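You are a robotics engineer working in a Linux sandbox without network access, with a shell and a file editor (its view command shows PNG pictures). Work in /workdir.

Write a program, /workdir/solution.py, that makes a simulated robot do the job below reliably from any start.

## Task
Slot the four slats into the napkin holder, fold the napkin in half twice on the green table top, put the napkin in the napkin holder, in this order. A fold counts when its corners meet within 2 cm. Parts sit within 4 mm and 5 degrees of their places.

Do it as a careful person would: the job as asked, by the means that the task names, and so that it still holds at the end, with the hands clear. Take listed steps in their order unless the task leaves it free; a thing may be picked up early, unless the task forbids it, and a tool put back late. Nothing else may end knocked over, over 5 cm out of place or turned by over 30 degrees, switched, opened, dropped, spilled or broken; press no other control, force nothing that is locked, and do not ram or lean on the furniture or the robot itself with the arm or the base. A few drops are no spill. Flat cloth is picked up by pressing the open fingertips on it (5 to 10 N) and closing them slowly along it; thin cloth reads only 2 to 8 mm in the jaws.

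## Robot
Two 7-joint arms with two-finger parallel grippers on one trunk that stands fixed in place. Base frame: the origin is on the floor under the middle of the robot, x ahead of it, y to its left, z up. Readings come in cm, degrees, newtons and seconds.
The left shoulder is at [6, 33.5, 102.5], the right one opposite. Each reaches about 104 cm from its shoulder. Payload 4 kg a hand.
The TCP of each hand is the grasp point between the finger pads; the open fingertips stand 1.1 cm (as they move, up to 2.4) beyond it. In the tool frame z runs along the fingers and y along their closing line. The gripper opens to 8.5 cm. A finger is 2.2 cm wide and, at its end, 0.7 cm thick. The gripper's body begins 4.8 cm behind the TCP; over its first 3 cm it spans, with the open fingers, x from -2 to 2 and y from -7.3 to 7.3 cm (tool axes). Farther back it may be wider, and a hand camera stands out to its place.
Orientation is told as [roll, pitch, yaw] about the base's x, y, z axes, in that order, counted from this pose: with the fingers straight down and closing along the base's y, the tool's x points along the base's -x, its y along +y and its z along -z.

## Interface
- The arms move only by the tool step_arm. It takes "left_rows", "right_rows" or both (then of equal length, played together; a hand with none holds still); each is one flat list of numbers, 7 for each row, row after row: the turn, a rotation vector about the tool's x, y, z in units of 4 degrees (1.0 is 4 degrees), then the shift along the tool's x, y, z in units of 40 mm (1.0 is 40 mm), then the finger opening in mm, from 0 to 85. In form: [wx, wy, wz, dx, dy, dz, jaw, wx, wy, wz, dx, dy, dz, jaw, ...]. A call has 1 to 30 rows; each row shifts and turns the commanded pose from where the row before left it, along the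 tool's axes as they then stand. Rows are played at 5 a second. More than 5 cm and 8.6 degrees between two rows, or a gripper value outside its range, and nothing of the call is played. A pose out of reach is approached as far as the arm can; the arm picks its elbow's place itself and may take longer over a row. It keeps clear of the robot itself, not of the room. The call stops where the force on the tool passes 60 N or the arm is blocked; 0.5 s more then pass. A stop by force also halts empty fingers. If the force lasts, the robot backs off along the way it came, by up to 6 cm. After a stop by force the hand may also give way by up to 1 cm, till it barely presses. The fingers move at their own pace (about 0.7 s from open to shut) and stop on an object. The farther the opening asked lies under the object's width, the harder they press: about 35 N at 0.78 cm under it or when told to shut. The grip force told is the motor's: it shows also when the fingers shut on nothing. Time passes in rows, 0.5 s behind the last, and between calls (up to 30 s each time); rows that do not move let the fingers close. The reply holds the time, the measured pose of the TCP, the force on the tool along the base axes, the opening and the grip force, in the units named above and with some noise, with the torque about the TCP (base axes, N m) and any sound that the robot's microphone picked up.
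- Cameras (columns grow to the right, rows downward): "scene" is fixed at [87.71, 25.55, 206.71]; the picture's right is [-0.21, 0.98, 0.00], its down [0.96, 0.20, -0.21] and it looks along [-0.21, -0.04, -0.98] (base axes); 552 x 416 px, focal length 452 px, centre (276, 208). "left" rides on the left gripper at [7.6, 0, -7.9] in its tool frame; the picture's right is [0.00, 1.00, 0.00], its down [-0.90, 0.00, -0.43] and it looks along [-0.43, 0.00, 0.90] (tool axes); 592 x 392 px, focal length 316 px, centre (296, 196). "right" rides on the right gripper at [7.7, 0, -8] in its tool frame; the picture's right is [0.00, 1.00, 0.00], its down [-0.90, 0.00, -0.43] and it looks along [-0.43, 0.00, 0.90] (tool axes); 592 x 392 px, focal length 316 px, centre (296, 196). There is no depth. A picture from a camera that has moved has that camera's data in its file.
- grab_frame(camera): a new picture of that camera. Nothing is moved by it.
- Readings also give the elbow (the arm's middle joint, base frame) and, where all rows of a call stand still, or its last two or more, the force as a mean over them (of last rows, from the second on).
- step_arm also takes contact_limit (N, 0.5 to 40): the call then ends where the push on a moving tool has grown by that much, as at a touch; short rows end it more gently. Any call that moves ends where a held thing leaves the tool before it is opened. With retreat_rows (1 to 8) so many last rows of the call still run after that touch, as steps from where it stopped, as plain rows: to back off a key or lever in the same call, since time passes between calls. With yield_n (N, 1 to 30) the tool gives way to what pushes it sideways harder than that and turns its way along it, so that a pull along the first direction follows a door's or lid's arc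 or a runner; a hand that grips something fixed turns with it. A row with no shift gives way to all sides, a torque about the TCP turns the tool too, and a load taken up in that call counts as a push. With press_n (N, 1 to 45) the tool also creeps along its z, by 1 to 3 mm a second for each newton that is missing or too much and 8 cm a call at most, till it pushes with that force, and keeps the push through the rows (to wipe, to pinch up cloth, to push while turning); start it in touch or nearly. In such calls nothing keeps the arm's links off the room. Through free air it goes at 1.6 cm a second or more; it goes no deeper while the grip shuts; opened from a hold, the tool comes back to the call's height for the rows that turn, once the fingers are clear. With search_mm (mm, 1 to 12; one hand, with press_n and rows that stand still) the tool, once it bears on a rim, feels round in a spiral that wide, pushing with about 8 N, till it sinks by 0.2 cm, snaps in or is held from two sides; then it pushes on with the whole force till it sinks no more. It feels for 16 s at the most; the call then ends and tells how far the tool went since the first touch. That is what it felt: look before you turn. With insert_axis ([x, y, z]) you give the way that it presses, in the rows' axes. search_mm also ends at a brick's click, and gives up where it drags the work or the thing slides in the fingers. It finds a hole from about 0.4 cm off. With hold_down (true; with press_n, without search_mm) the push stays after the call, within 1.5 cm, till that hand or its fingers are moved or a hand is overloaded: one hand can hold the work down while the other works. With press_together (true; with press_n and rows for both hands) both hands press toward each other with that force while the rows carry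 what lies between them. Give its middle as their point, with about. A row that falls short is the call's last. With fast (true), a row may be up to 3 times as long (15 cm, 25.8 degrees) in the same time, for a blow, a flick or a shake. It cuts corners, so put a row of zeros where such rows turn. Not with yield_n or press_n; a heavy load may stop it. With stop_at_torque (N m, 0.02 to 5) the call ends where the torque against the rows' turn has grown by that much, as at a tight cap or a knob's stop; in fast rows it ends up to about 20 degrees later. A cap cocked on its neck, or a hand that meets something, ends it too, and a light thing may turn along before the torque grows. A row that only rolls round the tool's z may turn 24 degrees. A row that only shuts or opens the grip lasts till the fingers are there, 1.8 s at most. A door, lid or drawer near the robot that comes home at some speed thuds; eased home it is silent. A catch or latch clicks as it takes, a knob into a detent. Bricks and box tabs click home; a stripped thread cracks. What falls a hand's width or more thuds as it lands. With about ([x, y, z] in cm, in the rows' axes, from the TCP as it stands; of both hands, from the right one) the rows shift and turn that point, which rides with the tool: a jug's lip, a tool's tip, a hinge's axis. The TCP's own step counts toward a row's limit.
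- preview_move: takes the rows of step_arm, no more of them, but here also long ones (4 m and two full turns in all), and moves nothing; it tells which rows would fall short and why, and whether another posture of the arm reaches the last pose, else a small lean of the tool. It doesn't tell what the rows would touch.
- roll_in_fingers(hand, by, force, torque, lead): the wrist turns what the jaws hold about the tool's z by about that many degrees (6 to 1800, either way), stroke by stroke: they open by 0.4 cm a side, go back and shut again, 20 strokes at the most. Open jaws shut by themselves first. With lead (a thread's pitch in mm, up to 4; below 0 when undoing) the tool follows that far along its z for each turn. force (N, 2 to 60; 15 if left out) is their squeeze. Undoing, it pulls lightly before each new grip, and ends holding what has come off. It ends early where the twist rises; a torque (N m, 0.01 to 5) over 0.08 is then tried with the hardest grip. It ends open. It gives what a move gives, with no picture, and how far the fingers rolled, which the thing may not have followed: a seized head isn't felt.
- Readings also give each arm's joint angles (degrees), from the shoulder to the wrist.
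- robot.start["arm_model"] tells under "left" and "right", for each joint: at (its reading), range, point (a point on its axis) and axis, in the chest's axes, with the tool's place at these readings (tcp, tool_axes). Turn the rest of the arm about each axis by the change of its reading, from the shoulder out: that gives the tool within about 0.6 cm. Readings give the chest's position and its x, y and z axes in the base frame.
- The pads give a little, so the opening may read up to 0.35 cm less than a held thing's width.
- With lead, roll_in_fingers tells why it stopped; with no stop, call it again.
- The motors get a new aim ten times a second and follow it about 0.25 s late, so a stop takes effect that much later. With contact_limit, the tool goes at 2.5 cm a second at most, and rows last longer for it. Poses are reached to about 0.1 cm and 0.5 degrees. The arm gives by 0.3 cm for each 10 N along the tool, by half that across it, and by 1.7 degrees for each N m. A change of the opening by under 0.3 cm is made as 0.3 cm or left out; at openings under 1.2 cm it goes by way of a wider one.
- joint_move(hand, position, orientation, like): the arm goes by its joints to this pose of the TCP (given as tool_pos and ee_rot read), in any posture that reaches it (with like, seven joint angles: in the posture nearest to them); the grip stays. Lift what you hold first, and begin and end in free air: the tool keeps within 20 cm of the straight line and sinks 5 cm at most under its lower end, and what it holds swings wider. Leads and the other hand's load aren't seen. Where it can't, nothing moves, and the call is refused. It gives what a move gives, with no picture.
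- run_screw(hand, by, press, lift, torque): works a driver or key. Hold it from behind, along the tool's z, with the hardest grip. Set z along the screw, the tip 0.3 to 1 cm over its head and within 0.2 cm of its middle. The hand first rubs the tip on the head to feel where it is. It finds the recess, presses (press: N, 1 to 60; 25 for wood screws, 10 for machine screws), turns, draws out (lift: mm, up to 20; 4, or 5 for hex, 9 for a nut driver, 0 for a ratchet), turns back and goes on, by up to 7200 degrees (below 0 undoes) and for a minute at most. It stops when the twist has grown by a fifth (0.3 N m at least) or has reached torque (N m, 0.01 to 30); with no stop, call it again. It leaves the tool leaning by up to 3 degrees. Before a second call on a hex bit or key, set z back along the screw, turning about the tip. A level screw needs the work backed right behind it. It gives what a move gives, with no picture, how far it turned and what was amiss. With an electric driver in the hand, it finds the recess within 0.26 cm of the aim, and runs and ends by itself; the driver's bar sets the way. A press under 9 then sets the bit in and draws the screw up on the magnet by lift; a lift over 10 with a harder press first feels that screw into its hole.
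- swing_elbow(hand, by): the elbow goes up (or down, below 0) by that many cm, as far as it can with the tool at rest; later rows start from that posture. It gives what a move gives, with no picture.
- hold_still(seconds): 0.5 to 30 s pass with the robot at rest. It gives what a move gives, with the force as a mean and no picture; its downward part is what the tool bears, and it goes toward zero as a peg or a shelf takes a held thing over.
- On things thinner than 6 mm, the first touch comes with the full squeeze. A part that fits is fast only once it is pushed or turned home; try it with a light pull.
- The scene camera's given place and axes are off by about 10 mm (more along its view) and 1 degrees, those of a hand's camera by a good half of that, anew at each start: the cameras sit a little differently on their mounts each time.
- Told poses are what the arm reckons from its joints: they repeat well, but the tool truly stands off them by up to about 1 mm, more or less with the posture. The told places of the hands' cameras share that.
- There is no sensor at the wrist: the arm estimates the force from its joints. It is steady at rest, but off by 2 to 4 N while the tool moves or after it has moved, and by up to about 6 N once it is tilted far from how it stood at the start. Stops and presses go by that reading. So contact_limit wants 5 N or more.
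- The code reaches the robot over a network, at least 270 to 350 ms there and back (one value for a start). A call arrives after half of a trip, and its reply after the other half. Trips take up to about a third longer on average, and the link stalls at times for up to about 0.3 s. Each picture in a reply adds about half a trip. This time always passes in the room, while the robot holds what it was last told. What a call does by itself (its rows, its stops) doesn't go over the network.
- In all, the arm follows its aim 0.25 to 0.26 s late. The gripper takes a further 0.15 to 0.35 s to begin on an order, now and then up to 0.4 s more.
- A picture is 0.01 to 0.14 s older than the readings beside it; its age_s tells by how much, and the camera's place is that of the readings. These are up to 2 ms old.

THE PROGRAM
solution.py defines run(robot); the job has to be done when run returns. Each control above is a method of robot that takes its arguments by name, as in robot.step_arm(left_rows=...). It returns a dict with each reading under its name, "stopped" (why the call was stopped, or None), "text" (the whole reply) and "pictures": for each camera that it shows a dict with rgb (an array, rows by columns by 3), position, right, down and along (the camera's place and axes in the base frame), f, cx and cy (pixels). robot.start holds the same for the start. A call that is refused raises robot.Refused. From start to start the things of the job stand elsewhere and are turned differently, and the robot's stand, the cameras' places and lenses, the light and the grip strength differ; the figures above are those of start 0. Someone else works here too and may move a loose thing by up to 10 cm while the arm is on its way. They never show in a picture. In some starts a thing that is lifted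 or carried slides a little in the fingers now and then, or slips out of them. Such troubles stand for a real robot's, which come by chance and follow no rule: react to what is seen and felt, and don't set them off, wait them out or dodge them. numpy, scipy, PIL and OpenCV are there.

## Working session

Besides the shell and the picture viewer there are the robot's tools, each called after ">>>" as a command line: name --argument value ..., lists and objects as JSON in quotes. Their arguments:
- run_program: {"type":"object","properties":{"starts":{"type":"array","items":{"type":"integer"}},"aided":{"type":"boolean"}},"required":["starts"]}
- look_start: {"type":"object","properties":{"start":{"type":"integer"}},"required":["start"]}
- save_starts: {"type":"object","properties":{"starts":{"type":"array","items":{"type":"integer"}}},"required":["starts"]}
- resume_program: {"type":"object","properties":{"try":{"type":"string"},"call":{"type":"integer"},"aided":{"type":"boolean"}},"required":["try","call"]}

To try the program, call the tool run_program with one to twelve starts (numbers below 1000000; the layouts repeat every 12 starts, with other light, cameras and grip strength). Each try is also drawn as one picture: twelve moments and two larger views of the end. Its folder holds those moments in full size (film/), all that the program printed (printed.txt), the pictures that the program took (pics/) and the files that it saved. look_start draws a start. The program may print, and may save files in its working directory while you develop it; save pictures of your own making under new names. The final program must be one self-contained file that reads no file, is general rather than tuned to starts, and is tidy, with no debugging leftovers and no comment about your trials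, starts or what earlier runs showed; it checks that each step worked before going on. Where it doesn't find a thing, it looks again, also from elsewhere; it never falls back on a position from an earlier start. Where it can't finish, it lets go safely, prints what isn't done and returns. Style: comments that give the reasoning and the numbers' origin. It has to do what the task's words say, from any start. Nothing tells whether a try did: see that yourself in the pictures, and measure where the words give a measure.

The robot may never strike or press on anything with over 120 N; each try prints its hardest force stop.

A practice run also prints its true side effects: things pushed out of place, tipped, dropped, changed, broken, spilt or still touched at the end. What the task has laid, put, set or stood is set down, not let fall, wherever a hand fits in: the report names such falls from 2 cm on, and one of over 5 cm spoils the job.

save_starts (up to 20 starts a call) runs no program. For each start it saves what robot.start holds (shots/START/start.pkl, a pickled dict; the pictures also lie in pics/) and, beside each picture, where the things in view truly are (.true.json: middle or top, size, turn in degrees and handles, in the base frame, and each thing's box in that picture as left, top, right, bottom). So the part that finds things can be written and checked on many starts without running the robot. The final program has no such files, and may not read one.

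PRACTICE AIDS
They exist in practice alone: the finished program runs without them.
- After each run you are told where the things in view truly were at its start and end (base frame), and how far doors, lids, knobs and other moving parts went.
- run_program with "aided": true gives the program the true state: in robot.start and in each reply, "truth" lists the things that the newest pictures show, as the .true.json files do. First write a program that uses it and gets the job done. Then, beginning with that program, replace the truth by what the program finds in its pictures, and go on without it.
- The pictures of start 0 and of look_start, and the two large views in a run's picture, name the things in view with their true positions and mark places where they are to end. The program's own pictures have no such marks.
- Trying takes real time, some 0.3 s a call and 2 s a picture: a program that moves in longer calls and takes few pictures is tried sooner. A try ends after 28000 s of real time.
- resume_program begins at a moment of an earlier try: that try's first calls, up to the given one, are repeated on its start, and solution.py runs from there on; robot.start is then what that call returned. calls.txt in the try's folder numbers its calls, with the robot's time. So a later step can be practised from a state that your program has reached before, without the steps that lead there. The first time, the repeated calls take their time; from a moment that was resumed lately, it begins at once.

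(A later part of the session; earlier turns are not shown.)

```bash
cd /workdir; cat src/c_bench.py; cat src/y_run.py
```

```text
# ---------------------------------------------------------------- the workplace

class Bench:
    """The robot at the table: moving about, looking, and what is known of table and holder."""

    def __init__(self, robot):
        self.robot, self.arms = robot, Arms(robot)
        # The mounts' errors as the robot's description gives them.
        self.cameras = {"scene": Camera(1.2, 1.0), "left": Camera(0.5, 0.6), "right": Camera(0.5, 0.6)}
        self.table = self.holder = None
        self.seated = []

    @property
    def level(self):
        """The height of the table top, 1 cm under the holder's floor."""
        return self.holder.place[2] - 1.0

    def go(self, ways, step=4.0):
        """A move through free air."""
        if not self.arms.follow(ways, step):
            raise Mishap("a move was cut short")

    def rest(self, *hands):
        """Before the shoulder and outward: clear of the table, the other arm and the scene camera's view."""
        arms = self.arms
        for hand in hands:
            place = arms.shoulder[hand] + [33, 22 * SIDE[hand], -3]
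            if np.linalg.norm(arms.pose(hand)[0] - place) > 3:
                arms.move(hand, (place, join_axes(50 * SIDE[hand]), 0 if arms.holds(hand) else 8.5))
                arms.reset_posture(hand)
            if np.linalg.norm(arms.pose(hand)[0] - place) > 3:
                self.go({hand: [(place, join_axes(50 * SIDE[hand]))]})

    def rise(self, hands, by, opening=None):
        """Lifts the hands, drawing each towards its shoulder as far as the arm needs for that."""
        arms, ways = self.arms, {}
        for hand in hands:
            place, axes = arms.pose(hand)
            inward = unit(azimuth_of(arms.shoulder[hand] - place))
            goals = [place + UP * by + inward * d for d in range(8)]
            goal = next((p for p in goals if arms.margin(hand, p, axes) > 0), goals[0])
            ways[hand] = [(goal, axes, arms.jaw[hand] if opening is None else opening)]
        arms.play(arms.rows(ways, 2.0))

    def let_go(self):
        """The last resort: shut hands go straight down till they touch, and open there. Low hands then come up."""
        arms = self.arms
        shut = {hand: arms.pose(hand) for hand in HANDS if arms.jaw[hand] == 0}
        if shut:
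            ways = {hand: [(np.r_[place[:2], self.level + 3.2], axes)] for hand, (place, axes) in shut.items()}
            arms.play(arms.rows(ways, 1.0), contact_limit=8)
            arms.grip(shut, *[max(map(arms.width, shut)) + 1.5] * 4)
        low = [hand for hand in HANDS if self.table and arms.pose(hand)[0][2] < self.level + 11]
        if low:
            self.rise(low, 10)

    def look(self, camera):
        if camera != "scene":
            self.arms.settle()
        return View(self.cameras[camera], self.robot.grab_frame(camera=camera)["pictures"][camera])

    def look_at(self, hand, target, distance, slant=(0, 0), heading=None):
        """A picture of the target, with the line of sight leaning by `slant`, or as near to that as the arm reaches."""
        arms = self.arms
        outward = azimuth_of(target - arms.shoulder[hand])
        now = arms.angles(hand, *arms.pose(hand))[0]
        best = math.inf, None
        for extra, turn in itertools.product(range(-20, 61, 4), outward + np.arange(-150, 151, 15)):
            turn = turn if heading is None else heading
            sight = join_axes(turn, *(slant + unit(outward)[:2] * extra))
            axes = np.c_[sight[:, 1], -sight[:, 0], sight[:, 2]] @ CAMERA_AXES.T
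            place = target - sight[:, 2] * distance - axes @ CAMERA_PLACE
            # With the fingers near upright, the wrist stays well bent on the way from one view to the next.
            cost = abs(extra) + 0.5 * np.hypot(*split_axes(axes)[1:]) + 0.02 * abs(turn - now)
            if cost < best[0] and arms.margin(hand, place, axes) > 1.5 and place[2] > self.level + 13:
                best = cost, (place, axes, 8.5)
        if best[1]:
            self.rest(OTHER[hand])
            self.go({hand: [best[1]]})
            return self.look(hand)
        raise Mishap("a place cannot be looked at")

    def nearer_hand(self, target):
        return min(HANDS, key=lambda h: apart(target, self.arms.shoulder[h]))

    def search_holder(self):
        """The scene camera first, then the hand cameras from high up along the table."""
        self.rest(*HANDS)
        # Before anything is measured, the holder is taken to be at desk height, and its size tells the rest.
        level, doubt = (self.holder.place[2], 0.0) if self.table else (75.0, 4.0)
        for hand, ahead, aside in ((None, 0, 0), ("right", 65, 25), ("left", 65, -10), ("left", 65, 20)):
            if hand:
                self.go({hand: [(self.arms.shoulder[hand] + [ahead - 25, aside, 12], join_axes(0, 40), 8.5)]})
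            holder = find_holder(self.look(hand or "scene"), level, doubt, self.holder)
            self.rest(*HANDS)
            if holder:
                self.holder = holder
                return
        raise GiveUp("the napkin holder is not to be seen")

    def calibrate(self):
        """Finds the holder, the table's height and the three cameras' true mounts in one fit. Each hand sees the
        holder with four turns of the wrist, which tells a fault of the mount from one in the holder's place."""
        for _ in range(4):
            self.search_holder()
            views = []
            for hand in ("right", "left"):
                outward = azimuth_of(self.holder.place - self.arms.shoulder[hand])
                for turn, distance in ((-130, 40), (-50, 33), (30, 42), (110, 33)):
                    views.append(self.look_at(hand, self.holder.place, distance, heading=outward + turn * SIDE[hand]))
                    self.holder = find_holder(views[-1], self.holder.place[2], 2.0, self.holder) or self.holder
            for camera in self.cameras.values():
                camera.fix = np.zeros(6)
            holder = fit(self.holder, views, [2, 2, 2, 0, 0, 3], (30, 22, 14, 10, 6, 4, 3, 2, 2),
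                         [self.cameras[h] for h in HANDS], [(view, OpenFingers(*view.tool())) for view in views])
            self.rest(*HANDS)
            scene = self.look("scene")
            seen = fit(holder, [scene], np.zeros(6), (16, 12, 8, 5, 3, 2), [self.cameras["scene"]])
            # If the holder was moved meanwhile, some of the views don't agree.
            if holder.support[:len(views)].min() > 0.5 and seen.support[0] > 0.4:
                self.holder = holder
                middle, sides, turn = rectangle(scene.on_level(np.argwhere(grow(scene.table_top(), 2))[:, ::-1], self.level))
                self.table = Thing(middle, turn_z(turn), [([0, 0, -1.5], [*sides / 2, 1.5])])
                return
        raise GiveUp("the pictures of the holder do not agree")

    def table_cells(self, height, border=0.0, pitch=0.5):
        """A grid over the table, at that height above it."""
        a, b = self.table.boxes[0, 1, :2] + border
        x, y = np.mgrid[-a:a:pitch, -b:b:pitch]
        return self.table.world(np.dstack([x, y, np.full(x.shape, height)]))

    def inside_rim(self, points):
        """How far the points lie from the table's nearest edge."""
        return (self.table.boxes[0, 1, :2] - np.abs(self.table.local(points)[..., :2])).min(-1)

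    def taken_places(self):
        """Points of all that is wooden or red on the table; its own wooden edge shows up to 2.5 cm inside the rim."""
        cells, scene = self.table_cells(1.0), self.look("scene")
        taken = scene.shows(grow(grow(scene.wood | scene.red, -1), 1), cells) & (self.inside_rim(cells) > 2.5)
        return np.vstack([cells[taken], self.holder.world(np.mgrid[-12:13:2, -12:13:2, 0:1].reshape(3, -1).T)])

    def inspect_holder(self, hand=None):
        """Measures the holder from above and tells which of its sides have a slat seated. Returns the view."""
        for _ in range(3):
            view = self.look_at(hand or self.nearer_hand(self.holder.place), self.holder.place, 36)
            holder = fit(self.holder, [view], [1, 1, 0, 0, 0, 3])
            if holder.support[0] < 0.6:
                holder = find_holder(view, self.holder.place[2], last=self.holder)
            if not holder:
                self.search_holder()
                continue
            moved = apart(holder.place, self.holder.place)
            # Seen from the holder's middle, a slat that stands 0.4 cm high shows 1 pixel further out.
            slats = [fit(holder.slot(k), [view], [0.05, 0.03, 0.03, 0, 0, 0], (3, 2)) for k in range(4)]
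            self.seated = [k for k in range(4) if slats[k].support[0] > 0.38 and filled_share(slats[k], [view]) > 0.75]
            self.holder = fit(holder.filled(self.seated), [view], [0.3, 0.3, 0, 0, 0, 1], (4, 3, 2))
            if moved < 4:
                return view
        raise Mishap("the holder could not be measured")



# ---------------------------------------------------------------- the job

def run(robot):
    bench, folding = Bench(robot), None
    try:
        bench.calibrate()
        Slatting(bench).run()
        folding = Folding(bench)
        folding.run()
    except (GiveUp, Mishap) as reason:
        print(f"Not done ({reason}): {4 - len(bench.seated)} of the 4 slats, {2 - (folding.folds if folding else 0)} "
              "of the 2 folds, and putting the napkin in the holder.")
    try:
        bench.let_go()
        bench.rest(*HANDS)
    except Mishap as reason:
        print(f"Not done ({reason}): drawing the hands back.")
```

```bash
cd /workdir; cat src/d_slats.py
```

```text
# ---------------------------------------------------------------- slats

class Grip:
    """The tool's pose in the frame of a slat."""

    def __init__(self, place, axes):
        self.place, self.axes = np.array(place, float), axes

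    @classmethod
    def by_faces(cls, tilt):
        """From the top edge, the fingers leaning along the slat. They go as deep as the links behind the pads, which
        flare 3.2 cm from the tips, allow between slats. The place along the slat leaves its far end 0.7 cm inside the
        picture, whose border is 6.4 degrees ahead of the fingers; near 32 degrees that is the slat's middle."""
        c, s = math.cos(math.radians(tilt)), math.sin(math.radians(tilt))
        height = 2.42 * c + 1.1 * s - (3.2 * c - 0.25 * s)
        axes = join_axes(0, tilt)
        camera = axes @ CAMERA_PLACE
        sight = camera[0] + (camera[2] + height) * math.tan(math.radians(tilt + 5))
        return cls([max(-4.0, 9.65 + 0.7 - sight), 0.0, 2.0 + height], axes)

    @classmethod
    def by_edges(cls, tilt):
        """For a slat that lies on its face: near one end, leaving the middle to the other hand, with the fingertips
        0.2 cm above the underside so as not to catch what it lies on."""
        axes = turn_by([-90, 0, 0]) @ join_axes(0, tilt)
        lowest = axes @ [-1.1 * (tilt > 0), 0, tip_reach(4.0)]
        return cls(np.array([5.5, -0.45 + 0.2, 0.0]) - lowest * [0.5, 1, 0], axes)

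    @classmethod
    def between(cls, tool, slat):
        return cls(slat.local(tool[0]), slat.axes.T @ tool[1])

    def tool(self, slat, *opening):
        return (slat.world(self.place), slat.axes @ self.axes, *opening)

    def slat(self, tool):
        axes = tool[1] @ self.axes.T
        return Slat(tool[0] - axes @ self.place, axes)


def raised(slat, by, direction=UP):
    return Slat(slat.place + direction * by, slat.axes)


class Slatting:
    """Brings the slats into the holder, one at a time, each time starting from what is seen."""
    TILTS = sorted(range(8, 54, 2), key=lambda tilt: abs(tilt - 31))
    CARRY = 7.0  # of the slat's lowest corner over the table: 2 cm clear of seated slats, and a short fall if it slips

    def __init__(self, bench):
        self.bench, self.arms = bench, bench.arms
        self.grips = {}  # how each hand last took a slat

    def run(self):
        bench, hand = self.bench, None
        for _ in range(24):
            try:
                view = bench.inspect_holder(hand)
                if len(bench.seated) == 4:
                    return
                hand = self.next_slat(view)
            except Mishap:
                hand = None
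                self.let_go()
        raise GiveUp("not all four slats are in the holder")

    # -- finding

    def loose_spots(self, views):
        """Places with red that is not a seated slat, those nearest the holder first, as they may be in the way."""
        bench = self.bench
        cells, seated = bench.table_cells(2.0, 1.0), [bench.holder.slot(k) for k in bench.seated]
        red = np.any([v.shows(grow(grow(v.red & ~grow(v.cover(seated), 3), -1), 1), cells) for v in views], axis=0)
        spots = [rectangle(cells[patch & red])[0] for patch in patches(grow(red, 5), 1) if (patch & red).sum() > 20]
        return sorted(spots, key=lambda spot: apart(spot, bench.holder.place))

    def next_slat(self, holder_view):
        bench = self.bench
        spots = self.loose_spots([holder_view, bench.look("scene")])
        for attempt in range(3):
            for spot in spots:
                hand = bench.nearer_hand(spot)
                outward = azimuth_of(spot - self.arms.shoulder[hand])
                slants = [unit(outward + turn + 25 * attempt)[:2] * lean for turn, lean in ((65, 38), (-65, 38), (0, 0))]
                views = [bench.look_at(hand, spot, 31, slant) for slant in slants]
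                slats = find_slats(views, spot, bench.level, [bench.holder.slot(k) for k in bench.seated])
                if slats:
                    return self.handle(slats)
            # An arm may have hidden them, or they were moved meanwhile.
            bench.rest(*HANDS)
            spots = self.loose_spots([bench.look("scene")])
        raise GiveUp("a slat is missing")

    # -- planning

    def reaches(self, hand, grip, slat, back=UP, spare=0.8):
        return all(self.arms.margin(hand, *grip.tool(raised(slat, by, back))) > spare for by in (0, 6.5))

    def clearance(self, points, others):
        return min(points[:, 2].min() - self.bench.level, *(thing.distance(points).min() for thing in others))

    def room_for(self, grip, slat, opening, back, others):
        """Whether the open hand can come in along `back`, and the slat be lifted, without touching anything."""
        place, axes = grip.tool(slat)
        points = place + gripper_points(opening) @ axes.T
        return (all(self.clearance(points + back * by, others) > 0.12 for by in (0, 1.5, 3, 5))
                and all(self.clearance(raised(slat, by).world(Slat.body), others) > -0.35 for by in (1, 2)))

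    def slots_for(self, hand, grip):
        """The empty sides, each with its direction, in which this hand can seat a slat held that way."""
        bench = self.bench
        return [(k, way) for k in range(4) for way in (1, -1) if k not in bench.seated
                and self.reaches(hand, grip, bench.holder.slot(k).flipped(way, 1))
                and self.reaches(hand, grip, raised(bench.holder.slot(k).flipped(way, 1).moved([0, 0, 0, 0, -7, 0]), 3), 0 * UP)]

    def direct(self, hand, slat, others):
        """A grip on the slat, and a side that the same hand reaches with it."""
        for tilt, way in itertools.product(self.TILTS, (1, -1)):
            grip, source = Grip.by_faces(tilt), slat.flipped(way, 1)
            if self.reaches(hand, grip, source, source.axes[:, 2]):
                sides = self.slots_for(hand, grip)
                if sides and self.room_for(grip, source, 2.0, source.axes[:, 2], others):
                    return grip, source, sides[0]
        return None

    def free_places(self):
        """Upright poses on clear table, well inside its edges, those nearest the holder first."""
        bench = self.bench
        taken, middles = bench.taken_places()[::3], bench.table_cells(2.0, -13.0, 4.0).reshape(-1, 3)
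        for middle in sorted(middles, key=lambda p: apart(p, bench.holder.place))[:90]:
            for turn in range(0, 360, 30):
                slat = Slat(middle, turn_z(turn))
                if slat.distance(taken).min() > 7 and bench.inside_rim(slat.world(CUBE * Slat.boxes[0, 1])).min() > 6:
                    yield slat

    def stand_for(self, hand, grip, places):
        """Where this hand can stand the slat so that a hand can take it on to an empty side."""
        useful = [(h, Grip.by_faces(t)) for h in HANDS for t in self.TILTS[::2] if self.slots_for(h, Grip.by_faces(t))]
        for place in places:
            if self.reaches(hand, grip, place) and any(
                    self.reaches(h, g, place.flipped(way, 1)) for h, g in useful for way in (1, -1)):
                return place
        return None

    def handle(self, slats):
        """Takes one of the slats a step on: into a side, to where the other hand reaches it, or back on its edge."""
        bench = self.bench
        slats = [s.flipped(1, 1 if s.axes[2, 2] > 0 else -1) for s in slats]
        # Whatever lies on top goes first; of a row, the one that is nearest the robot.
        slats.sort(key=lambda s: (-round(s.place[2] - bench.level - 2.6), s.place[0]))
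        jobs = [(s, [bench.holder] + [o for o in slats if o is not s]) for s in slats]
        on_edge = [job for job in jobs if job[0].axes[2, 2] > 0.75]
        for (slat, others), hand in itertools.product(on_edge, HANDS):
            plan = self.direct(hand, slat, others)
            if plan:
                grip = self.take(hand, *plan[:2], 2.0)
                self.seat(hand, grip, *plan[2])
                return hand
        places = list(self.free_places())
        for (slat, others), hand, tilt, way in itertools.product(on_edge, HANDS, self.TILTS, (1, -1)):
            grip, source = Grip.by_faces(tilt), slat.flipped(way, 1)
            if self.reaches(hand, grip, source) and self.room_for(grip, source, 2.0, source.axes[:, 2], others):
                place = self.stand_for(hand, grip, places)
                if place:
                    self.stand(hand, self.take(hand, grip, source, 2.0), place)
                    return None
        for slat, others in jobs:
            plan = self.edge_grip(slat, others)
            if plan:
                return self.turn_up(*plan, places)
        self.shift(*jobs[0])
        return None

    def edge_grip(self, slat, others):
        if abs(slat.axes[2, 1]) < 0.55:
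            return None
        for tilt, opening, way, hand in itertools.product((0, 10, 20, 30), (5.6, 4.7), (1, -1), HANDS):
            grip, source = Grip.by_edges(tilt), slat.flipped(way, way if slat.axes[2, 1] > 0 else -way)
            if self.reaches(hand, grip, source) and self.room_for(grip, source, opening, source.axes[:, 1], others):
                return hand, grip, source, opening
        return None

    # -- doing

    def close_on(self, hand, grip, slat, opening, freedom):
        """Comes over the slat, measures it once more from there, and grips it. Returns the grip as it came out."""
        bench, arms = self.bench, self.arms
        back = slat.axes[:, 1 if opening > 3 else 2]
        bench.go({hand: [grip.tool(raised(slat, 6.5, back), 6.5)]})
        view = bench.look(hand)
        slat = fit(slat, [view], freedom, (10, 6, 4, 3, 2))
        if slat.support[0] < 0.4 or filled_share(slat, [view]) < 0.85:
            raise Mishap("the slat is no longer where it was")
        bench.go({hand: [grip.tool(raised(slat, by, back), opening) for by in (6.0, 4.0, 3.7, 3.7)]})
        if not arms.move(hand, grip.tool(slat, opening), step=0.8, contact_limit=9):
            raise Mishap("the fingers met something")
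        thickness = 4.0 if opening > 3 else 0.9
        arms.grip([hand], thickness + 0.4, 0, 0)
        if not thickness - 0.45 < arms.width(hand) < thickness + 0.3:
            raise Mishap("the slat is not in the fingers")
        # The pads centre the slat and turn it square to themselves; along them it stays as it lay.
        found = Grip.between(arms.pose(hand), slat)
        closing = np.abs(grip.axes[:, 1]).round()
        turn = Rotation.from_matrix(found.axes @ grip.axes.T).as_rotvec(degrees=True)
        self.grips[hand] = Grip(found.place * (1 - closing), turn_by(turn * closing) @ grip.axes)
        return self.grips[hand]

    def take(self, hand, grip, slat, opening):
        bench = self.bench
        bench.rest(OTHER[hand])
        if self.arms.pose(hand)[0][2] < bench.level + 13:
            bench.rise([hand], 6)
        grip = self.close_on(hand, grip, slat, opening, [0.4, 0.2, 0.15, 1, 1, 1])
        bench.rise([hand], max(3.5, bench.level + self.CARRY - slat.lowest()))
        self.check_held(hand)
        return grip

    def check_held(self, hand):
        if self.arms.width(hand) < 0.45:
            raise Mishap("the slat slipped out")

    def carry(self, hand, grip, goal):
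        """Over everything on the table, and bowed away from its near edge, beyond which a slat could not be saved."""
        bench, arms = self.bench, self.arms
        start, end, way = arms.pose(hand), grip.tool(goal), []
        count = int(max(apart(start[0], end[0]) / 3.6, abs(arms.angles(hand, *start) - arms.angles(hand, *end)).sum() / 7)) + 2
        for share in np.linspace(0, 1, count + 1)[1:-1]:
            place, axes = arms.between(hand, start, end, share)
            bow = min(1.0, 4 * share, 4 - 4 * share) * max(0.0, 14 - bench.inside_rim(place))
            place = place + bench.table.axes[:, 0] * bow * min(1.0, apart(start[0], end[0]) / 30)
            place = place + UP * max(0.0, bench.level + self.CARRY - grip.slat((place, axes)).lowest())
            inward = unit(azimuth_of(arms.shoulder[hand] - place))
            way.append((place + inward * max(0.0, arms.posture(hand, place, axes)[0] - 72.6), axes))
        whole = arms.follow({hand: way + [end]}, 4.6)
        self.check_held(hand)
        if not whole:
            raise Mishap("the slat could not be carried there")

    def seat(self, hand, grip, side, way):
        """The slots taper by 2 mm on each side, but lengthwise there is 1 mm of play and no lead-in. So the near end
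        goes in first, 3 mm short of its post; it is slid up to the post, which puts the far end right, and the far end
        is then lowered."""
        bench, arms = self.bench, self.arms
        self.carry(hand, grip, raised(bench.holder.slot(side).flipped(way, 1), bench.level + self.CARRY - bench.holder.place[2]))
        view = bench.look(hand)
        self.check_held(hand)
        expected = grip.slat(view.tool())
        held = fit(expected, [view], [0.4, 0.1, 0.3, 0, 1, 0.3], (14, 9, 5, 3, 2))
        hidden = grow(view.cover([held]) | view.dark, 1)
        holder = fit(bench.holder, [view], [0.12, 0.12, 0, 0, 0, 0.15], (4, 3, 2), hidden=hidden)
        if holder.support[0] < 0.35:
            raise Mishap("the holder is no longer where it was")
        if held.support[0] < 0.4 or np.linalg.norm(held.place - expected.place) > 1.0:
            raise Mishap("the slat has slid in the fingers")
        seen, slot = Grip.between(view.tool(), held), holder.slot(side).flipped(way, 1)

        def pose(short, height, pitch):
            """The near lower corner so far from the slot's end and above its floor."""
            axes = slot.axes @ turn_by([0, -pitch, 0])
            corner = slot.world([short - Holder.SLOT_END, 0, height - 2.0])
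            return seen.tool(Slat(corner + axes @ [9.65, 0, 2.0], axes))

        bench.go({hand: [pose(0.4, 5.0, 7), pose(0.4, 4.0, 7)]}, 1.5)
        # The end's face leans over the post by 1.1 cm x tan(pitch); 1 mm more makes sure of the touch.
        way_in = [pose(0.4, 2.1, 7)] * 2 + [pose(0.02 * pitch - 0.1, 2.1, pitch) for pitch in (7, 7, 5.5, 4, 2.5, 1, 0)]
        arms.move(hand, *way_in, pose(0.0, -0.5, 0), step=0.45, contact_limit=9)
        self.check_held(hand)
        if arms.pose(hand)[0][2] - pose(0, 0, 0)[0][2] > 1.0:
            raise Mishap("the slat does not go in")
        self.release(hand)

    def release(self, hand):
        self.arms.grip([hand], *(self.arms.width(hand) + more for more in (0.6, 1.5, 1.5)))
        self.bench.rise([hand], 4)
        self.bench.rise([hand], 6, 6.0)

    def stand(self, hand, grip, place):
        self.carry(hand, grip, raised(place, self.CARRY))
        self.arms.move(hand, grip.tool(raised(place, 2.2)), step=2.0)
        # A push levels a slat that has turned in the fingers.
        self.arms.move(hand, grip.tool(raised(place, -0.4)), step=0.45, contact_limit=8)
        self.release(hand)

    def turn_up(self, hand, grip, slat, opening, places):
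        """A slat that lies on its face is lifted by its edges and rolled by 45 degrees; the other hand, leaning 45
        degrees the other way, takes it by its faces."""
        bench, arms, taker = self.bench, self.arms, OTHER[hand]
        grips = sorted((Grip.by_faces(t) for t in self.TILTS if t > 22), key=lambda g: not self.slots_for(taker, g))
        # Both arms reach best midway between the shoulders; 12 cm up, the leaning hands clear a filled holder.
        middle = (arms.shoulder["left"] + arms.shoulder["right"]) / 2
        meetings = sorted(bench.table_cells(12.0, -15.0, 3.0).reshape(-1, 3), key=lambda p: apart(p, middle + [62, 12, 0]))
        for second, meeting, turn in itertools.product(grips, meetings[:40], (0, 15, -15)):
            offered = Slat(meeting, turn_z(turn) @ turn_by([90 - 45 * SIDE[hand], 0, 0]))
            taken = offered.flipped(1, SIDE[hand])
            if (self.reaches(hand, grip, offered, offered.axes[:, 1], 2.5)
                    and self.reaches(taker, second, taken, 2 * taken.axes[:, 2], 2.5)):
                break
        else:
            raise GiveUp("there is no room to turn a slat upright")
        grip = self.take(hand, grip, slat, opening)
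        self.carry(hand, grip, offered)
        taken = grip.slat(arms.pose(hand)).flipped(1, SIDE[hand])
        bench.go({taker: [second.tool(raised(taken, 13, taken.axes[:, 2]), 6.5)]})
        self.check_held(hand)
        second = self.close_on(taker, second, taken, 2.6, [0.5, 0.5, 0.1, 1, 0.5, 5])
        place, axes = arms.pose(hand)
        arms.grip([hand], 4.8, 5.8, 5.8)
        bench.go({hand: [(place + offered.axes[:, 1] * by, axes) for by in (2.5, 6.5)]}, 2.0)
        bench.rest(hand)
        sides = self.slots_for(taker, second)
        if sides:
            self.seat(taker, second, *sides[0])
            return taker
        self.stand(taker, second, self.stand_for(taker, second, places) or places[0])
        return None

    def shift(self, slat, others):
        """Where no finger fits beside the slat, a fingertip pressed on it draws it to where one does."""
        bench, arms = self.bench, self.arms
        hand = bench.nearer_hand(slat.place)
        shifts = [unit(a) * d for d in (2.5, 5) for a in range(0, 360, 30)]
        room = [self.clearance(slat.world(Slat.body) + s + 0.3 * UP, others) + bool(self.edge_grip(raised(slat, 1, s), others))
                for s in shifts]
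        shift, top = shifts[int(np.argmax(room))], slat.world(Slat.body)[np.abs(Slat.body[:, 0]) < 1]
        top = top[top[:, 2] > top[:, 2].max() - 0.3].mean(0) + 0.2 * UP
        outward = azimuth_of(top - arms.shoulder[hand])
        for tilt in range(0, 50, 5):
            axes = join_axes(outward, *unit(outward)[:2] * tilt)
            place = top - axes[:, 2] * tip_reach(0) + UP * 1.1 * abs(axes[2, 0])
            if min(arms.margin(hand, place + p, axes) for p in (shift, 8 * UP)) > 1:
                break
        bench.rest(OTHER[hand])
        bench.go({hand: [(place + 8 * UP, axes, 0), (place + 1.5 * UP, axes, 0)]})
        arms.move(hand, (place - 0.8 * UP, axes), step=0.45, contact_limit=6)
        arms.move(hand, (arms.pose(hand)[0] + shift, axes), step=0.5, press_n=5)
        bench.rise([hand], 10)

    def let_go(self):
        """After a mishap: the hands come up, and a slat still held is set down on clear table."""
        bench, arms = self.bench, self.arms
        for hand in HANDS:
            height = arms.pose(hand)[0][2] - bench.level
            if height < 11:
                bench.rise([hand], 12 - height, 0 if arms.holds(hand) else max(arms.jaw[hand], 1.6))
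        for hand in sorted(HANDS, key=arms.holds):
            for _ in range(3):
                try:
                    if arms.holds(hand):
                        self.set_down(hand)
                    bench.rest(hand)
                    break
                except Mishap:
                    bench.rise([hand], bench.level + 24 - arms.pose(hand)[0][2])
                    arms.reset_posture(hand)
            if arms.holds(hand):
                raise GiveUp("a slat cannot be set down")

    def set_down(self, hand):
        grip, places = self.grips[hand], list(self.free_places())
        if self.arms.width(hand) > 3:
            places = [Slat(p.place - 1.55 * UP, p.axes @ turn_by([90, 0, 0])) for p in places]
        now = grip.slat(self.arms.pose(hand)).axes[:, 0]
        places.sort(key=lambda p: p.axes[:, 0] @ now < 0.4)
        place = next((p for p in places if self.reaches(hand, grip, p)), None)
        if not place:
            raise Mishap("there is no room to set a slat down")
        self.stand(hand, grip, place)
```

```bash
cd /workdir; cat src/e_napkin.py
```

```text
# ---------------------------------------------------------------- napkin

def key(x=0.0, y=0.0, z=0.0, lean=0.0, turn=0.0, opening=0.0):
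    """A state of the hands at the napkin, or a change of one: a place in the rim's frame, the fingers' lean away from
    the robot, a turn about the vertical, and the opening."""
    return np.array([x, y, z, lean, turn, opening], float)


def path(keys, pitch):
    """One key for each row, from the first (left out) through the others, at `pitch` cm or 5 x `pitch` degrees a row."""
    counts = [math.ceil(np.linalg.norm((b - a) * key(1, 1, 1, 0.2, 0.2), axis=-1).max() / pitch)
              for a, b in zip(keys, keys[1:])]
    return [k for a, b, count in zip(keys, keys[1:], counts) for k in np.linspace(a, b, count + 1)[1:]]


def arc(start, end, bulge, count):
    """Keys on a parabola whose middle stands off the straight line by `bulge`."""
    return [start + (end - start) * t + bulge * 4 * t * (1 - t) for t in np.linspace(0, 1, count + 1)[1:]]


class Hem:
    """How the two hands hold an edge of the napkin that overhangs the table's rim.

    A pinch from above leaves a pleat and a loose corner, and may miss the lower layers. At the rim one finger gets
    under the edge, and the pads take all layers flat by their faces, a known way from the corners.
    The fingers lean 33 degrees away from the robot, as far as the elbows allow there. A hand's lean to the side only
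    turns its pads in their own plane: it keeps the left wrist bent and clear of the right hand's camera, and it gives
    the right hand more reach."""
    LEAN = 33
    BITE = key(0.3, 0, 0.5, LEAN)  # where the fingertips meet: the lower one just clears the rim on its way there

    def __init__(self, napkin, side_leans, insets):
        self.y = napkin.corners[:2, 1].mean()
        self.bite = self.BITE + key(y=self.y)
        self.corners = dict(zip(HANDS, napkin.corners))
        self.flap = self.BITE[0] - napkin.corners[:2, 0].mean()  # the length of cloth behind the fingertips
        self.hanging = napkin.sides[0] - 0.8 - self.flap  # and before them; bulges and blur add 0.8 cm to an outline
        self.side_leans, self.insets = dict(zip(HANDS, side_leans)), dict(zip(HANDS, insets))

    def fingertips(self, hand, state):
        """The place and axes of this hand's fingertips when the key is that of the middle between both hands."""
        frame = turn_z(state[4]) @ turn_by([0, -state[3], 0])
        slant = abs(math.sin(math.radians(self.side_leans[hand])))
        # The pads, 1.1 cm to either side, keep off the very corner, which droops most and would be doubled over.
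        across = self.corners[hand][1] - self.y - SIDE[hand] * (self.insets[hand] + self.flap * slant)
        return (state[:3] + frame @ [0, across, 1.1 * slant],
                frame @ turn_by([self.side_leans[hand], 0, 0]) @ join_axes(90))

    def way_in(self):
        """Keys of the lower fingertips: down before the overhang, under it, and up to the bite as the jaws shut."""
        *before, under = (key(x, 0, z, opening=8) for x, z in ((-5, 3), (-4, -2.8), (-1.2, -2.8)))
        return [self.bite + k for k in [*before, *np.linspace(under, key(), 13)]]

    def ready(self):
        """Above the way in, the hands 4 cm further apart each, to spare their cameras while they turn into place."""
        return np.array([self.bite + key(-7.5, 4 * SIDE[hand], 7.5, opening=8) for hand in HANDS])


class Folding:
    """Folds the napkin twice and lays it in the holder, each step starting from what is seen.
    Places are in the rim's frame: x into the table, y to the left, z up from the table top."""

    def __init__(self, bench):
        self.bench, self.arms = bench, bench.arms
        # The table's outline in the scene picture takes in about 1 cm of its side; the first survey corrects the rest.
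        self.rim = Rim(bench.table.world([1 - bench.table.boxes[0, 1, 0], 0, 0]), bench.table.axes)
        self.napkin = None  # its outline at the last survey
        self.obstacles = None  # the y of all else that stands on the table
        self.hem = None  # while the hands are at an edge
        self.side = None  # of the open napkin's outline
        self.folds = 0
        self.open_end = 0.0  # after the second fold, the direction of the side opposite its crease

    def run(self):
        for _ in range(7):
            try:
                spot = self.search()
                for _ in range(12):
                    if apart(self.rim.world(spot), self.bench.holder.place) > 12:
                        spot = self.next_step(self.survey(spot))
                    elif self.lies_inside():
                        return
                raise GiveUp("the napkin does not do as it should")
            except Mishap as mishap:
                reason = mishap
                self.let_go()
        raise GiveUp(reason)

    def next_step(self, napkin):
        """Does what the outline calls for, and returns where that leaves the napkin."""
        if not self.folds:
            self.side = napkin.sides.max()
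        halved = napkin.sides < 0.75 * self.side
        self.folds, self.obstacles = int(halved.sum()), self.find_obstacles()
        # The edge to be taken next has to face the robot: a short end of the strip, the open end of the packet.
        turn = -90 - napkin.turn if halved[0] else -napkin.turn
        if self.folds == 2:
            self.open_end = napkin.turn + 90 * round((self.open_end - napkin.turn) / 90)
            turn = wrap(225 - self.open_end) - 45
        if abs(turn) > 20 or napkin.corners[:, 0].min() < -0.8:
            return self.arrange(turn)
        # Layers that miss each other widen the outline; a corner that is turned over or a heap hollows it.
        if np.abs(napkin.sides - np.where(halved, self.side / 2 + 0.4, self.side)).max() > 2.5 or napkin.fullness < 0.78:
            raise Mishap("the napkin does not lie flat and square")
        return (self.fold, self.fold_over, self.put_away)[self.folds]()

    # -- finding

    def search(self):
        """Roughly where the napkin is: by the scene camera, or else by the hand cameras along the table."""
        bench = self.bench
        bench.rest(*HANDS)
        for y in (None, 30, 0, -30):
            if y is None:
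                view = bench.look("scene")
            else:
                target = self.rim.world([15, y - self.rim.place[1], 0])
                view = bench.look_at(bench.nearer_hand(target), target, 48)
            points = cloth_points(view, self.rim)
            if points is not None:
                return rectangle(points)[0]
        raise Mishap("the napkin is not to be seen")

    def survey(self, spot):
        """Measures the napkin from 48 cm, which takes it in whole. The camera stays 7 cm inside the rim, where the arm
        reaches that high, and aims 7 cm to the right, so that the fingers cover none of the cloth."""
        for _ in range(3):
            slant = self.rim.axes[:2, 0] * math.degrees(math.atan2(spot[0] - 7, 46))
            view = self.bench.look_at("left", self.rim.world(spot - [0, 7, 0]), 48, slant, 90)
            if self.rim.support is None or self.rim.support[0] < 0.5:
                self.rim = fit(self.rim, [view], [2, 0, 0, 0, 0, 2], (20, 10, 5, 3, 2))
            points = cloth_points(view, self.rim)
            if points is None:
                break
            self.napkin = Outline(points)
            if apart(self.napkin.middle, spot) < 6:
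                return self.napkin
            spot = self.napkin.middle
        raise Mishap("the napkin is not where it was")

    def check_unmoved(self):
        """Bare table shows within the outline if the napkin was moved while the hands were on their way."""
        napkin, scene = self.napkin, self.bench.look("scene")
        inner = napkin.corners + 2.2 * np.array([unit(napkin.turn + a) for a in (-45, 45, 135, -135)])
        ring = np.linspace(inner, np.roll(inner, 1, axis=0), 25).reshape(-1, 3)
        if scene.shows(grow(scene.green, -1), self.rim.world(ring)).mean() > 0.08:
            raise Mishap("the napkin has been moved")

    def find_obstacles(self):
        taken = self.rim.local(self.bench.taken_places())
        return taken[taken[:, 0] < 45, 1]  # the napkin never lies further back once it is worked on

    def lane(self, room, wish):
        """The y with that much free table to either side, or as much as there is, nearest the wish (base frame)."""
        return max(self.napkin.middle[1] + np.arange(-14, 14.1, 0.25),
                   key=lambda y: min(np.abs(self.obstacles - y).min(), room) - 0.01 * abs(self.rim.place[1] + y - wish))

    def find_corners(self, hover, x, outward):
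        """With the held edge hovering short of the corners on the table, each hand's camera sees its own one. Returns
        how far they lie from where the way of laying should have left them, at x and in line with the hands."""
        hem, errors = self.hem, {}
        for up in (0, 2.5):
            if up:
                self.carry([hover + key(z=up)], step=1.3)
            for hand in HANDS:
                expected = np.array([x, hover[1] + hem.corners[hand][1] - hem.y, 0])
                corner = cloth_corner(self.bench.look(hand), self.rim, expected, np.array([outward, SIDE[hand]]))
                if corner is not None:
                    errors[hand] = key(*corner - expected)
            if len(errors) == 2:
                break
        if not errors:
            raise Mishap("the napkin's lower corners are not to be seen")
        return np.array([errors.get(hand, errors.get(OTHER[hand])) for hand in HANDS])

    # -- moving

    def tips(self, hand, point, axes, opening):
        """The pose that has the fingertips at this point. Near the end of its reach the hand leans outward about
        them, which brings the wrist back."""
        tip, axes = self.rim.world(point), self.rim.axes @ axes
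        tilt = np.cross(unit(azimuth_of(tip - self.arms.shoulder[hand])), UP)
        for extra in range(40):
            leaning = turn_by(tilt * extra) @ axes
            place = tip - leaning[:, 2] * tip_reach(opening)
            if self.arms.posture(hand, place, leaning)[0] < 72:
                break
        return place, leaning, opening

    def slide(self, hand, *keys):
        """Presses the open fingertips on the cloth and takes it along through the keys. The pads grip it better than
        the table does, and 8.5 cm apart they turn it too. 6 N is enough, and leaves no dent."""
        bench, arms = self.bench, self.arms

        def poses(states, up):
            return [self.tips(hand, state[:3] + UP * up, join_axes(state[4]), 8.5) for state in states]

        bench.rest(OTHER[hand])
        bench.go({hand: poses([keys[0] + key(z=z) for z in (8, 3)], 0)})
        bench.go({hand: poses(keys[:1], 0.5)}, 1.0)
        self.check_unmoved()
        arms.grip([hand], *[8.5] * 6, press_n=6)
        depth = arms.pose(hand)[0][2] - poses(keys[:1], 0)[0][0][2]
        arms.move(hand, *poses([*path(keys, 0.8), keys[-1]], depth), press_n=6)
        bench.go({hand: poses([keys[-1] + key(z=z) for z in (1.5, 4, 9)], 0)})

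    def carry(self, keys, still=0, step=4.0):
        """Takes both hands through the keys, each one key for both or a pair. With `still`, the keys tell the place of
        the far (1) or the near (-1) fingertip instead of the middle between them."""
        ways = {hand: [] for hand in HANDS}
        for pair in keys:
            for hand, state in zip(HANDS, np.broadcast_to(pair, (2, 6))):
                point, axes = self.hem.fingertips(hand, state)
                ways[hand].append(self.tips(hand, point - still * axes[:, 1] * state[5] / 2, axes, state[5]))
        self.bench.go(ways, step)
        if not np.any(keys[-1][..., 5]) and not self.holds_hem():
            raise Mishap("the napkin is not in the fingers")

    def holds_hem(self):
        """Even one layer keeps the shut jaws 0.2 cm apart."""
        return all(self.arms.jaw[hand] == 0 and self.arms.width(hand) > 0.08 for hand in HANDS)

    def release(self, state, still, steps):
        """Opens to 1.6 cm, waits for the fingers, and draws them off in steps of (opening, ahead, up)."""
        ahead, steps = unit(np.mean(state[..., 4])), [(1.6, 0, 0)] * 4 + steps
        self.carry([state + key(*ahead * x + UP * z, opening=opening) for opening, x, z in steps], still)
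        self.hem = None

    # -- the steps

    def arrange(self, turn):
        """Turns the napkin about its middle, just far enough inside the rim for its corners to swing past. It ends
        where both arms reach it well: the strip, which the right hand has to follow furthest, more to the right."""
        napkin = self.napkin
        radius = np.hypot(*napkin.sides) / 2
        heading = napkin.turn + 90 * (turn < 45)
        start = key(*napkin.middle, turn=heading)
        # The cloth twists a little under the fingers and stays 2.5 % behind.
        turned = key(radius + 0.5, self.lane(radius + 1.5, 26), 0, turn=heading + 1.025 * turn)
        keys = [start, turned]
        if self.folds == 1:
            keys.append(turned + key(y=self.lane(napkin.sides.min() / 2 + 2, 20.5) - turned[1]))
        self.slide("left", *keys)
        self.open_end += turn
        return keys[-1][:3]

    def to_rim(self, lane, overhang):
        """Draws the napkin by its near edge, so that it is pulled and stays flat, till that edge overhangs the rim."""
        flat = self.napkin
        for _ in range(3):
            left, right = self.napkin.corners[:2]
            edge, turn = (left + right) / 2, azimuth_of(left - right) - 90
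            # More than 2 cm aside would wrinkle it.
            goal = np.array([-overhang, edge[1] + np.clip(lane - edge[1], -2, 2), 0])
            self.slide("left", key(*edge + unit(turn) * 5, turn=turn), key(*goal + [5, 0, 0]))
            napkin = self.survey(self.napkin.middle + goal - edge)
            # The overhang droops and looks shorter than it is, so its length is told from the far corners.
            before, after = flat.corners[2:], napkin.corners[2:]
            turned = turn_z(azimuth_of(after[1] - after[0]) - azimuth_of(before[1] - before[0]))
            napkin.corners[:2, 0] = ((flat.corners[:2] - before.mean(0)) @ turned.T + after.mean(0))[:, 0]
            napkin.sides = flat.sides
            if np.abs(napkin.corners[:2, 0] + overhang).max() < 0.7:
                return
        raise Mishap("the napkin does not come to the table's edge")

    def scoop(self, side_leans, insets):
        hem = self.hem = Hem(self.napkin, side_leans, insets)
        self.carry([hem.ready()], -1)
        self.check_unmoved()
        self.carry(hem.way_in()[:3], -1, 2.5)
        self.carry(hem.way_in()[3:] + [hem.bite] * 3, -1)
        return hem

    def fold(self):
        """The first fold. The open napkin is longer than the right arm reaches, so it is lifted till it hangs free,
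        which also smooths it, and is laid out from near the rim: half of it away from the robot, and the rest back."""
        lane = self.lane(20, 20)
        self.to_rim(lane, 1.9)
        hem = self.scoop((-15, 0), (1.7, 1.7))
        landing, half = 7.5, (hem.hanging + hem.flap) / 2  # the hands need 7.5 cm of table to draw back over
        # The cloth hangs 1 cm before the fingertips, and they go on by 2.5 cm till it lands.
        hung = key(landing - 3.5, lane, hem.hanging + 2, hem.LEAN)
        # It is laid 1.5 cm past its middle, so that the way back rolls the crease into place instead of dragging it.
        laid = key(landing + half + 1.8, lane, hem.hanging - half - 1.5, hem.LEAN)
        hover = key(landing + hem.flap + 4, lane, 4.5, hem.LEAN)
        self.carry(path([hem.bite, key(3, hem.y, 18, hem.LEAN), hung], 2.0))
        self.arms.settle(1.0)  # till it has stopped swinging
        self.carry(path([hung, laid], 1.3))
        self.carry(arc(laid, hover, key(-0.7, 0, 0.7), 10))
        # The pads hold the flap slanting and the cloth stretched: laid flat and let go, its corners come 0.6 cm nearer
        # and 0.2 cm further out.
        goal = self.find_corners(hover, landing, -1) + [
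            key(landing + hem.BITE[0] - hem.corners[hand][0] + 0.6, lane - 0.2 * SIDE[hand], 0.8, hem.LEAN)
            for hand in HANDS]
        self.carry(path([hover, goal + key(z=1.2), goal], 0.9))
        # The lower finger stays put while the upper one opens, and is then drawn out from under the flap.
        self.release(goal, -1, [(2.6, -1, 0), (3.6, -2, 0.1), (4.6, -3, 0.2), (5, -4, 0.3), (5, -6, 1.3), (5, -5, 9)])
        return np.array([landing + half / 2, lane, 0])

    def fold_over(self):
        """The second fold. The strip's two layers would part if it hung free, so its far half stays on the table. The
        near end is lifted till it has drawn the far end within reach, and is then turned over onto it."""
        self.to_rim(self.lane(self.napkin.sides[1] / 2 + 2, 20.5), 2.2)
        hem = self.scoop((-25, 10), (1.7, 1.7))
        far = 16.5  # half the strip's length: the crease comes to lie at the rim
        # Up at the rim, then on a quarter circle round the crease. The fingers come upright, as the cloth then runs
        # straight out of them.
        rising = [hem.bite, key(-1, hem.y, 3, hem.LEAN), key(-1.5, hem.y, hem.hanging - far + 4.5, 20)]
        over = [key(far - back, hem.y, up, lean)
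                for back, up, lean in ((17, 14, 12), (14.5, 13, 6), (12, 11.7, 3), (9, 9.7, 0), (6.3, 7, 0))]
        self.carry(path(rising + over, 1.2))
        # The fingertips stop short by the flap, which falls forward when they open, and 0.9 cm up, on four layers.
        goal = self.find_corners(over[-1], far, 1) + [
            key(far - hem.BITE[0] + hem.corners[hand][0] - 0.2, hem.y + 0.3, 0.9) for hand in HANDS]
        self.carry(path([over[-1], goal + key(-1.1, 0, 2.7), goal], 0.9))
        self.open_end = 0.0
        # The near finger opens back over the top layer, and the far one then makes way for the flap.
        self.release(goal, 1, [(2.6, 0, 0), (3.6, 0, 0.1), (4.4, 0, 0.2), (4.4, 0, 0.2), (4.4, 0.7, 0.6), (4.4, 1.4, 1),
                               (4.4, 1.4, 2.2), (4.4, -2, 7.2)])
        return np.array([far / 2, hem.y, 0])

    def put_away(self):
        """The packet is taken by its open end, where the pads hold all four layers, so that nothing can swing open.
        Its crease is set down near the holder's far side, and it is laid down towards the robot."""
        bench = self.bench
        Slatting(bench).run()  # measures the holder afresh, and sees that all slats are still seated
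        self.to_rim(self.napkin.middle[1], 2.6)
        # The left pad keeps 3 cm from the first fold's crease, which is stiff enough to prop the jaws open.
        hem = self.scoop((-20, 7), (3.0, 1.7))
        # Of the holder's sides, the one between 52 degrees right and 38 left of straight ahead suits both arms best.
        turn = wrap(azimuth_of(bench.holder.axes[:, 0]) + 7, 90) - 7 - azimuth_of(self.rim.axes[:, 0])
        middle, ahead, half = self.rim.local(bench.holder.place), unit(turn), (hem.hanging + hem.flap) / 2
        # The packet passes 2.5 cm over the slats, and at 10 degrees of lean the hands fit between them.
        lifted = key(6, hem.y, hem.hanging + 7.5, hem.LEAN)
        over, landed = (key(*middle + ahead * (half + 0.2) + UP * (hem.hanging + z), 10, turn) for z in (6.5, 0.5))
        down = key(*middle + ahead * (hem.flap - half + 0.2) + UP * 0.8, 10, turn)
        self.carry(path([hem.bite, lifted, over], 1.8))
        self.arms.settle(1.0)
        views = [bench.look(hand) for hand in HANDS]
        if max(fit(bench.holder, [view], [0.3, 0.3, 0, 0, 0, 1], (4, 3, 2), hidden=grow(view.cloth | view.dark, 2))
               .support[0] for view in views) < 0.35:
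            raise Mishap("the holder is no longer where it was")
        # A nearly straight way down keeps the cloth slack, so that it doesn't drag its crease along.
        self.carry(path([over, landed], 1.2) + arc(landed, down, key(*(UP - ahead) * 0.5), 18))
        self.release(down, 0, [(2.6, 0.4, 0.3), (3.6, 0.3, 0.7), (3.6, 0.3, 1), (3.6, 0.2, 1.4), (4.2, 0.1, 2.2),
                               (5, -0.1, 3.3), (6, -0.3, 4.5), (6, -1, 8.5), (6, -2, 14)])
        return middle

    def lies_inside(self):
        """Whether the packet lies between the slats. If it rides on one, it is slid towards the middle."""
        bench = self.bench
        points = cloth_points(bench.inspect_holder(), self.rim, 1.5)
        if points is None:
            raise Mishap("the napkin is not in the holder")
        self.napkin = Outline(points)
        if self.napkin.sides.max() > 0.75 * self.side:
            raise GiveUp("the napkin has come unfolded")
        if np.abs(bench.holder.local(self.rim.world(points))[:, :2]).max() < Holder.SLOT_LINE:
            return True
        middles = self.napkin.middle, self.rim.local(bench.holder.place)
        self.slide(bench.nearer_hand(bench.holder.place), *(key(x, y, 1.5) for x, y, _ in middles))
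        return False

    def let_go(self):
        """After a mishap. Cloth that both hands still hold is lifted till it hangs free and laid out flat again, with
        the held edge back at the rim; there the hands go out the way they came in."""
        bench, hem = self.bench, self.hem
        try:
            if hem and self.holds_hem():
                hung = key(hem.hanging, hem.y, hem.hanging + 2, hem.LEAN)
                bench.rise(HANDS, 8)
                self.carry([hung], step=1.8)
                self.arms.settle(1.0)
                self.carry(path([hung, hem.bite], 1.3))
            if hem and all(self.rim.local(self.arms.pose(hand)[0])[0] < 1.5 for hand in HANDS):
                shut = not any(self.arms.jaw.values())
                self.carry((hem.way_in()[::-1] if shut else []) + [hem.ready()], -1, 2.5)
        except Mishap:
            pass
        self.hem = None
        bench.let_go()
```

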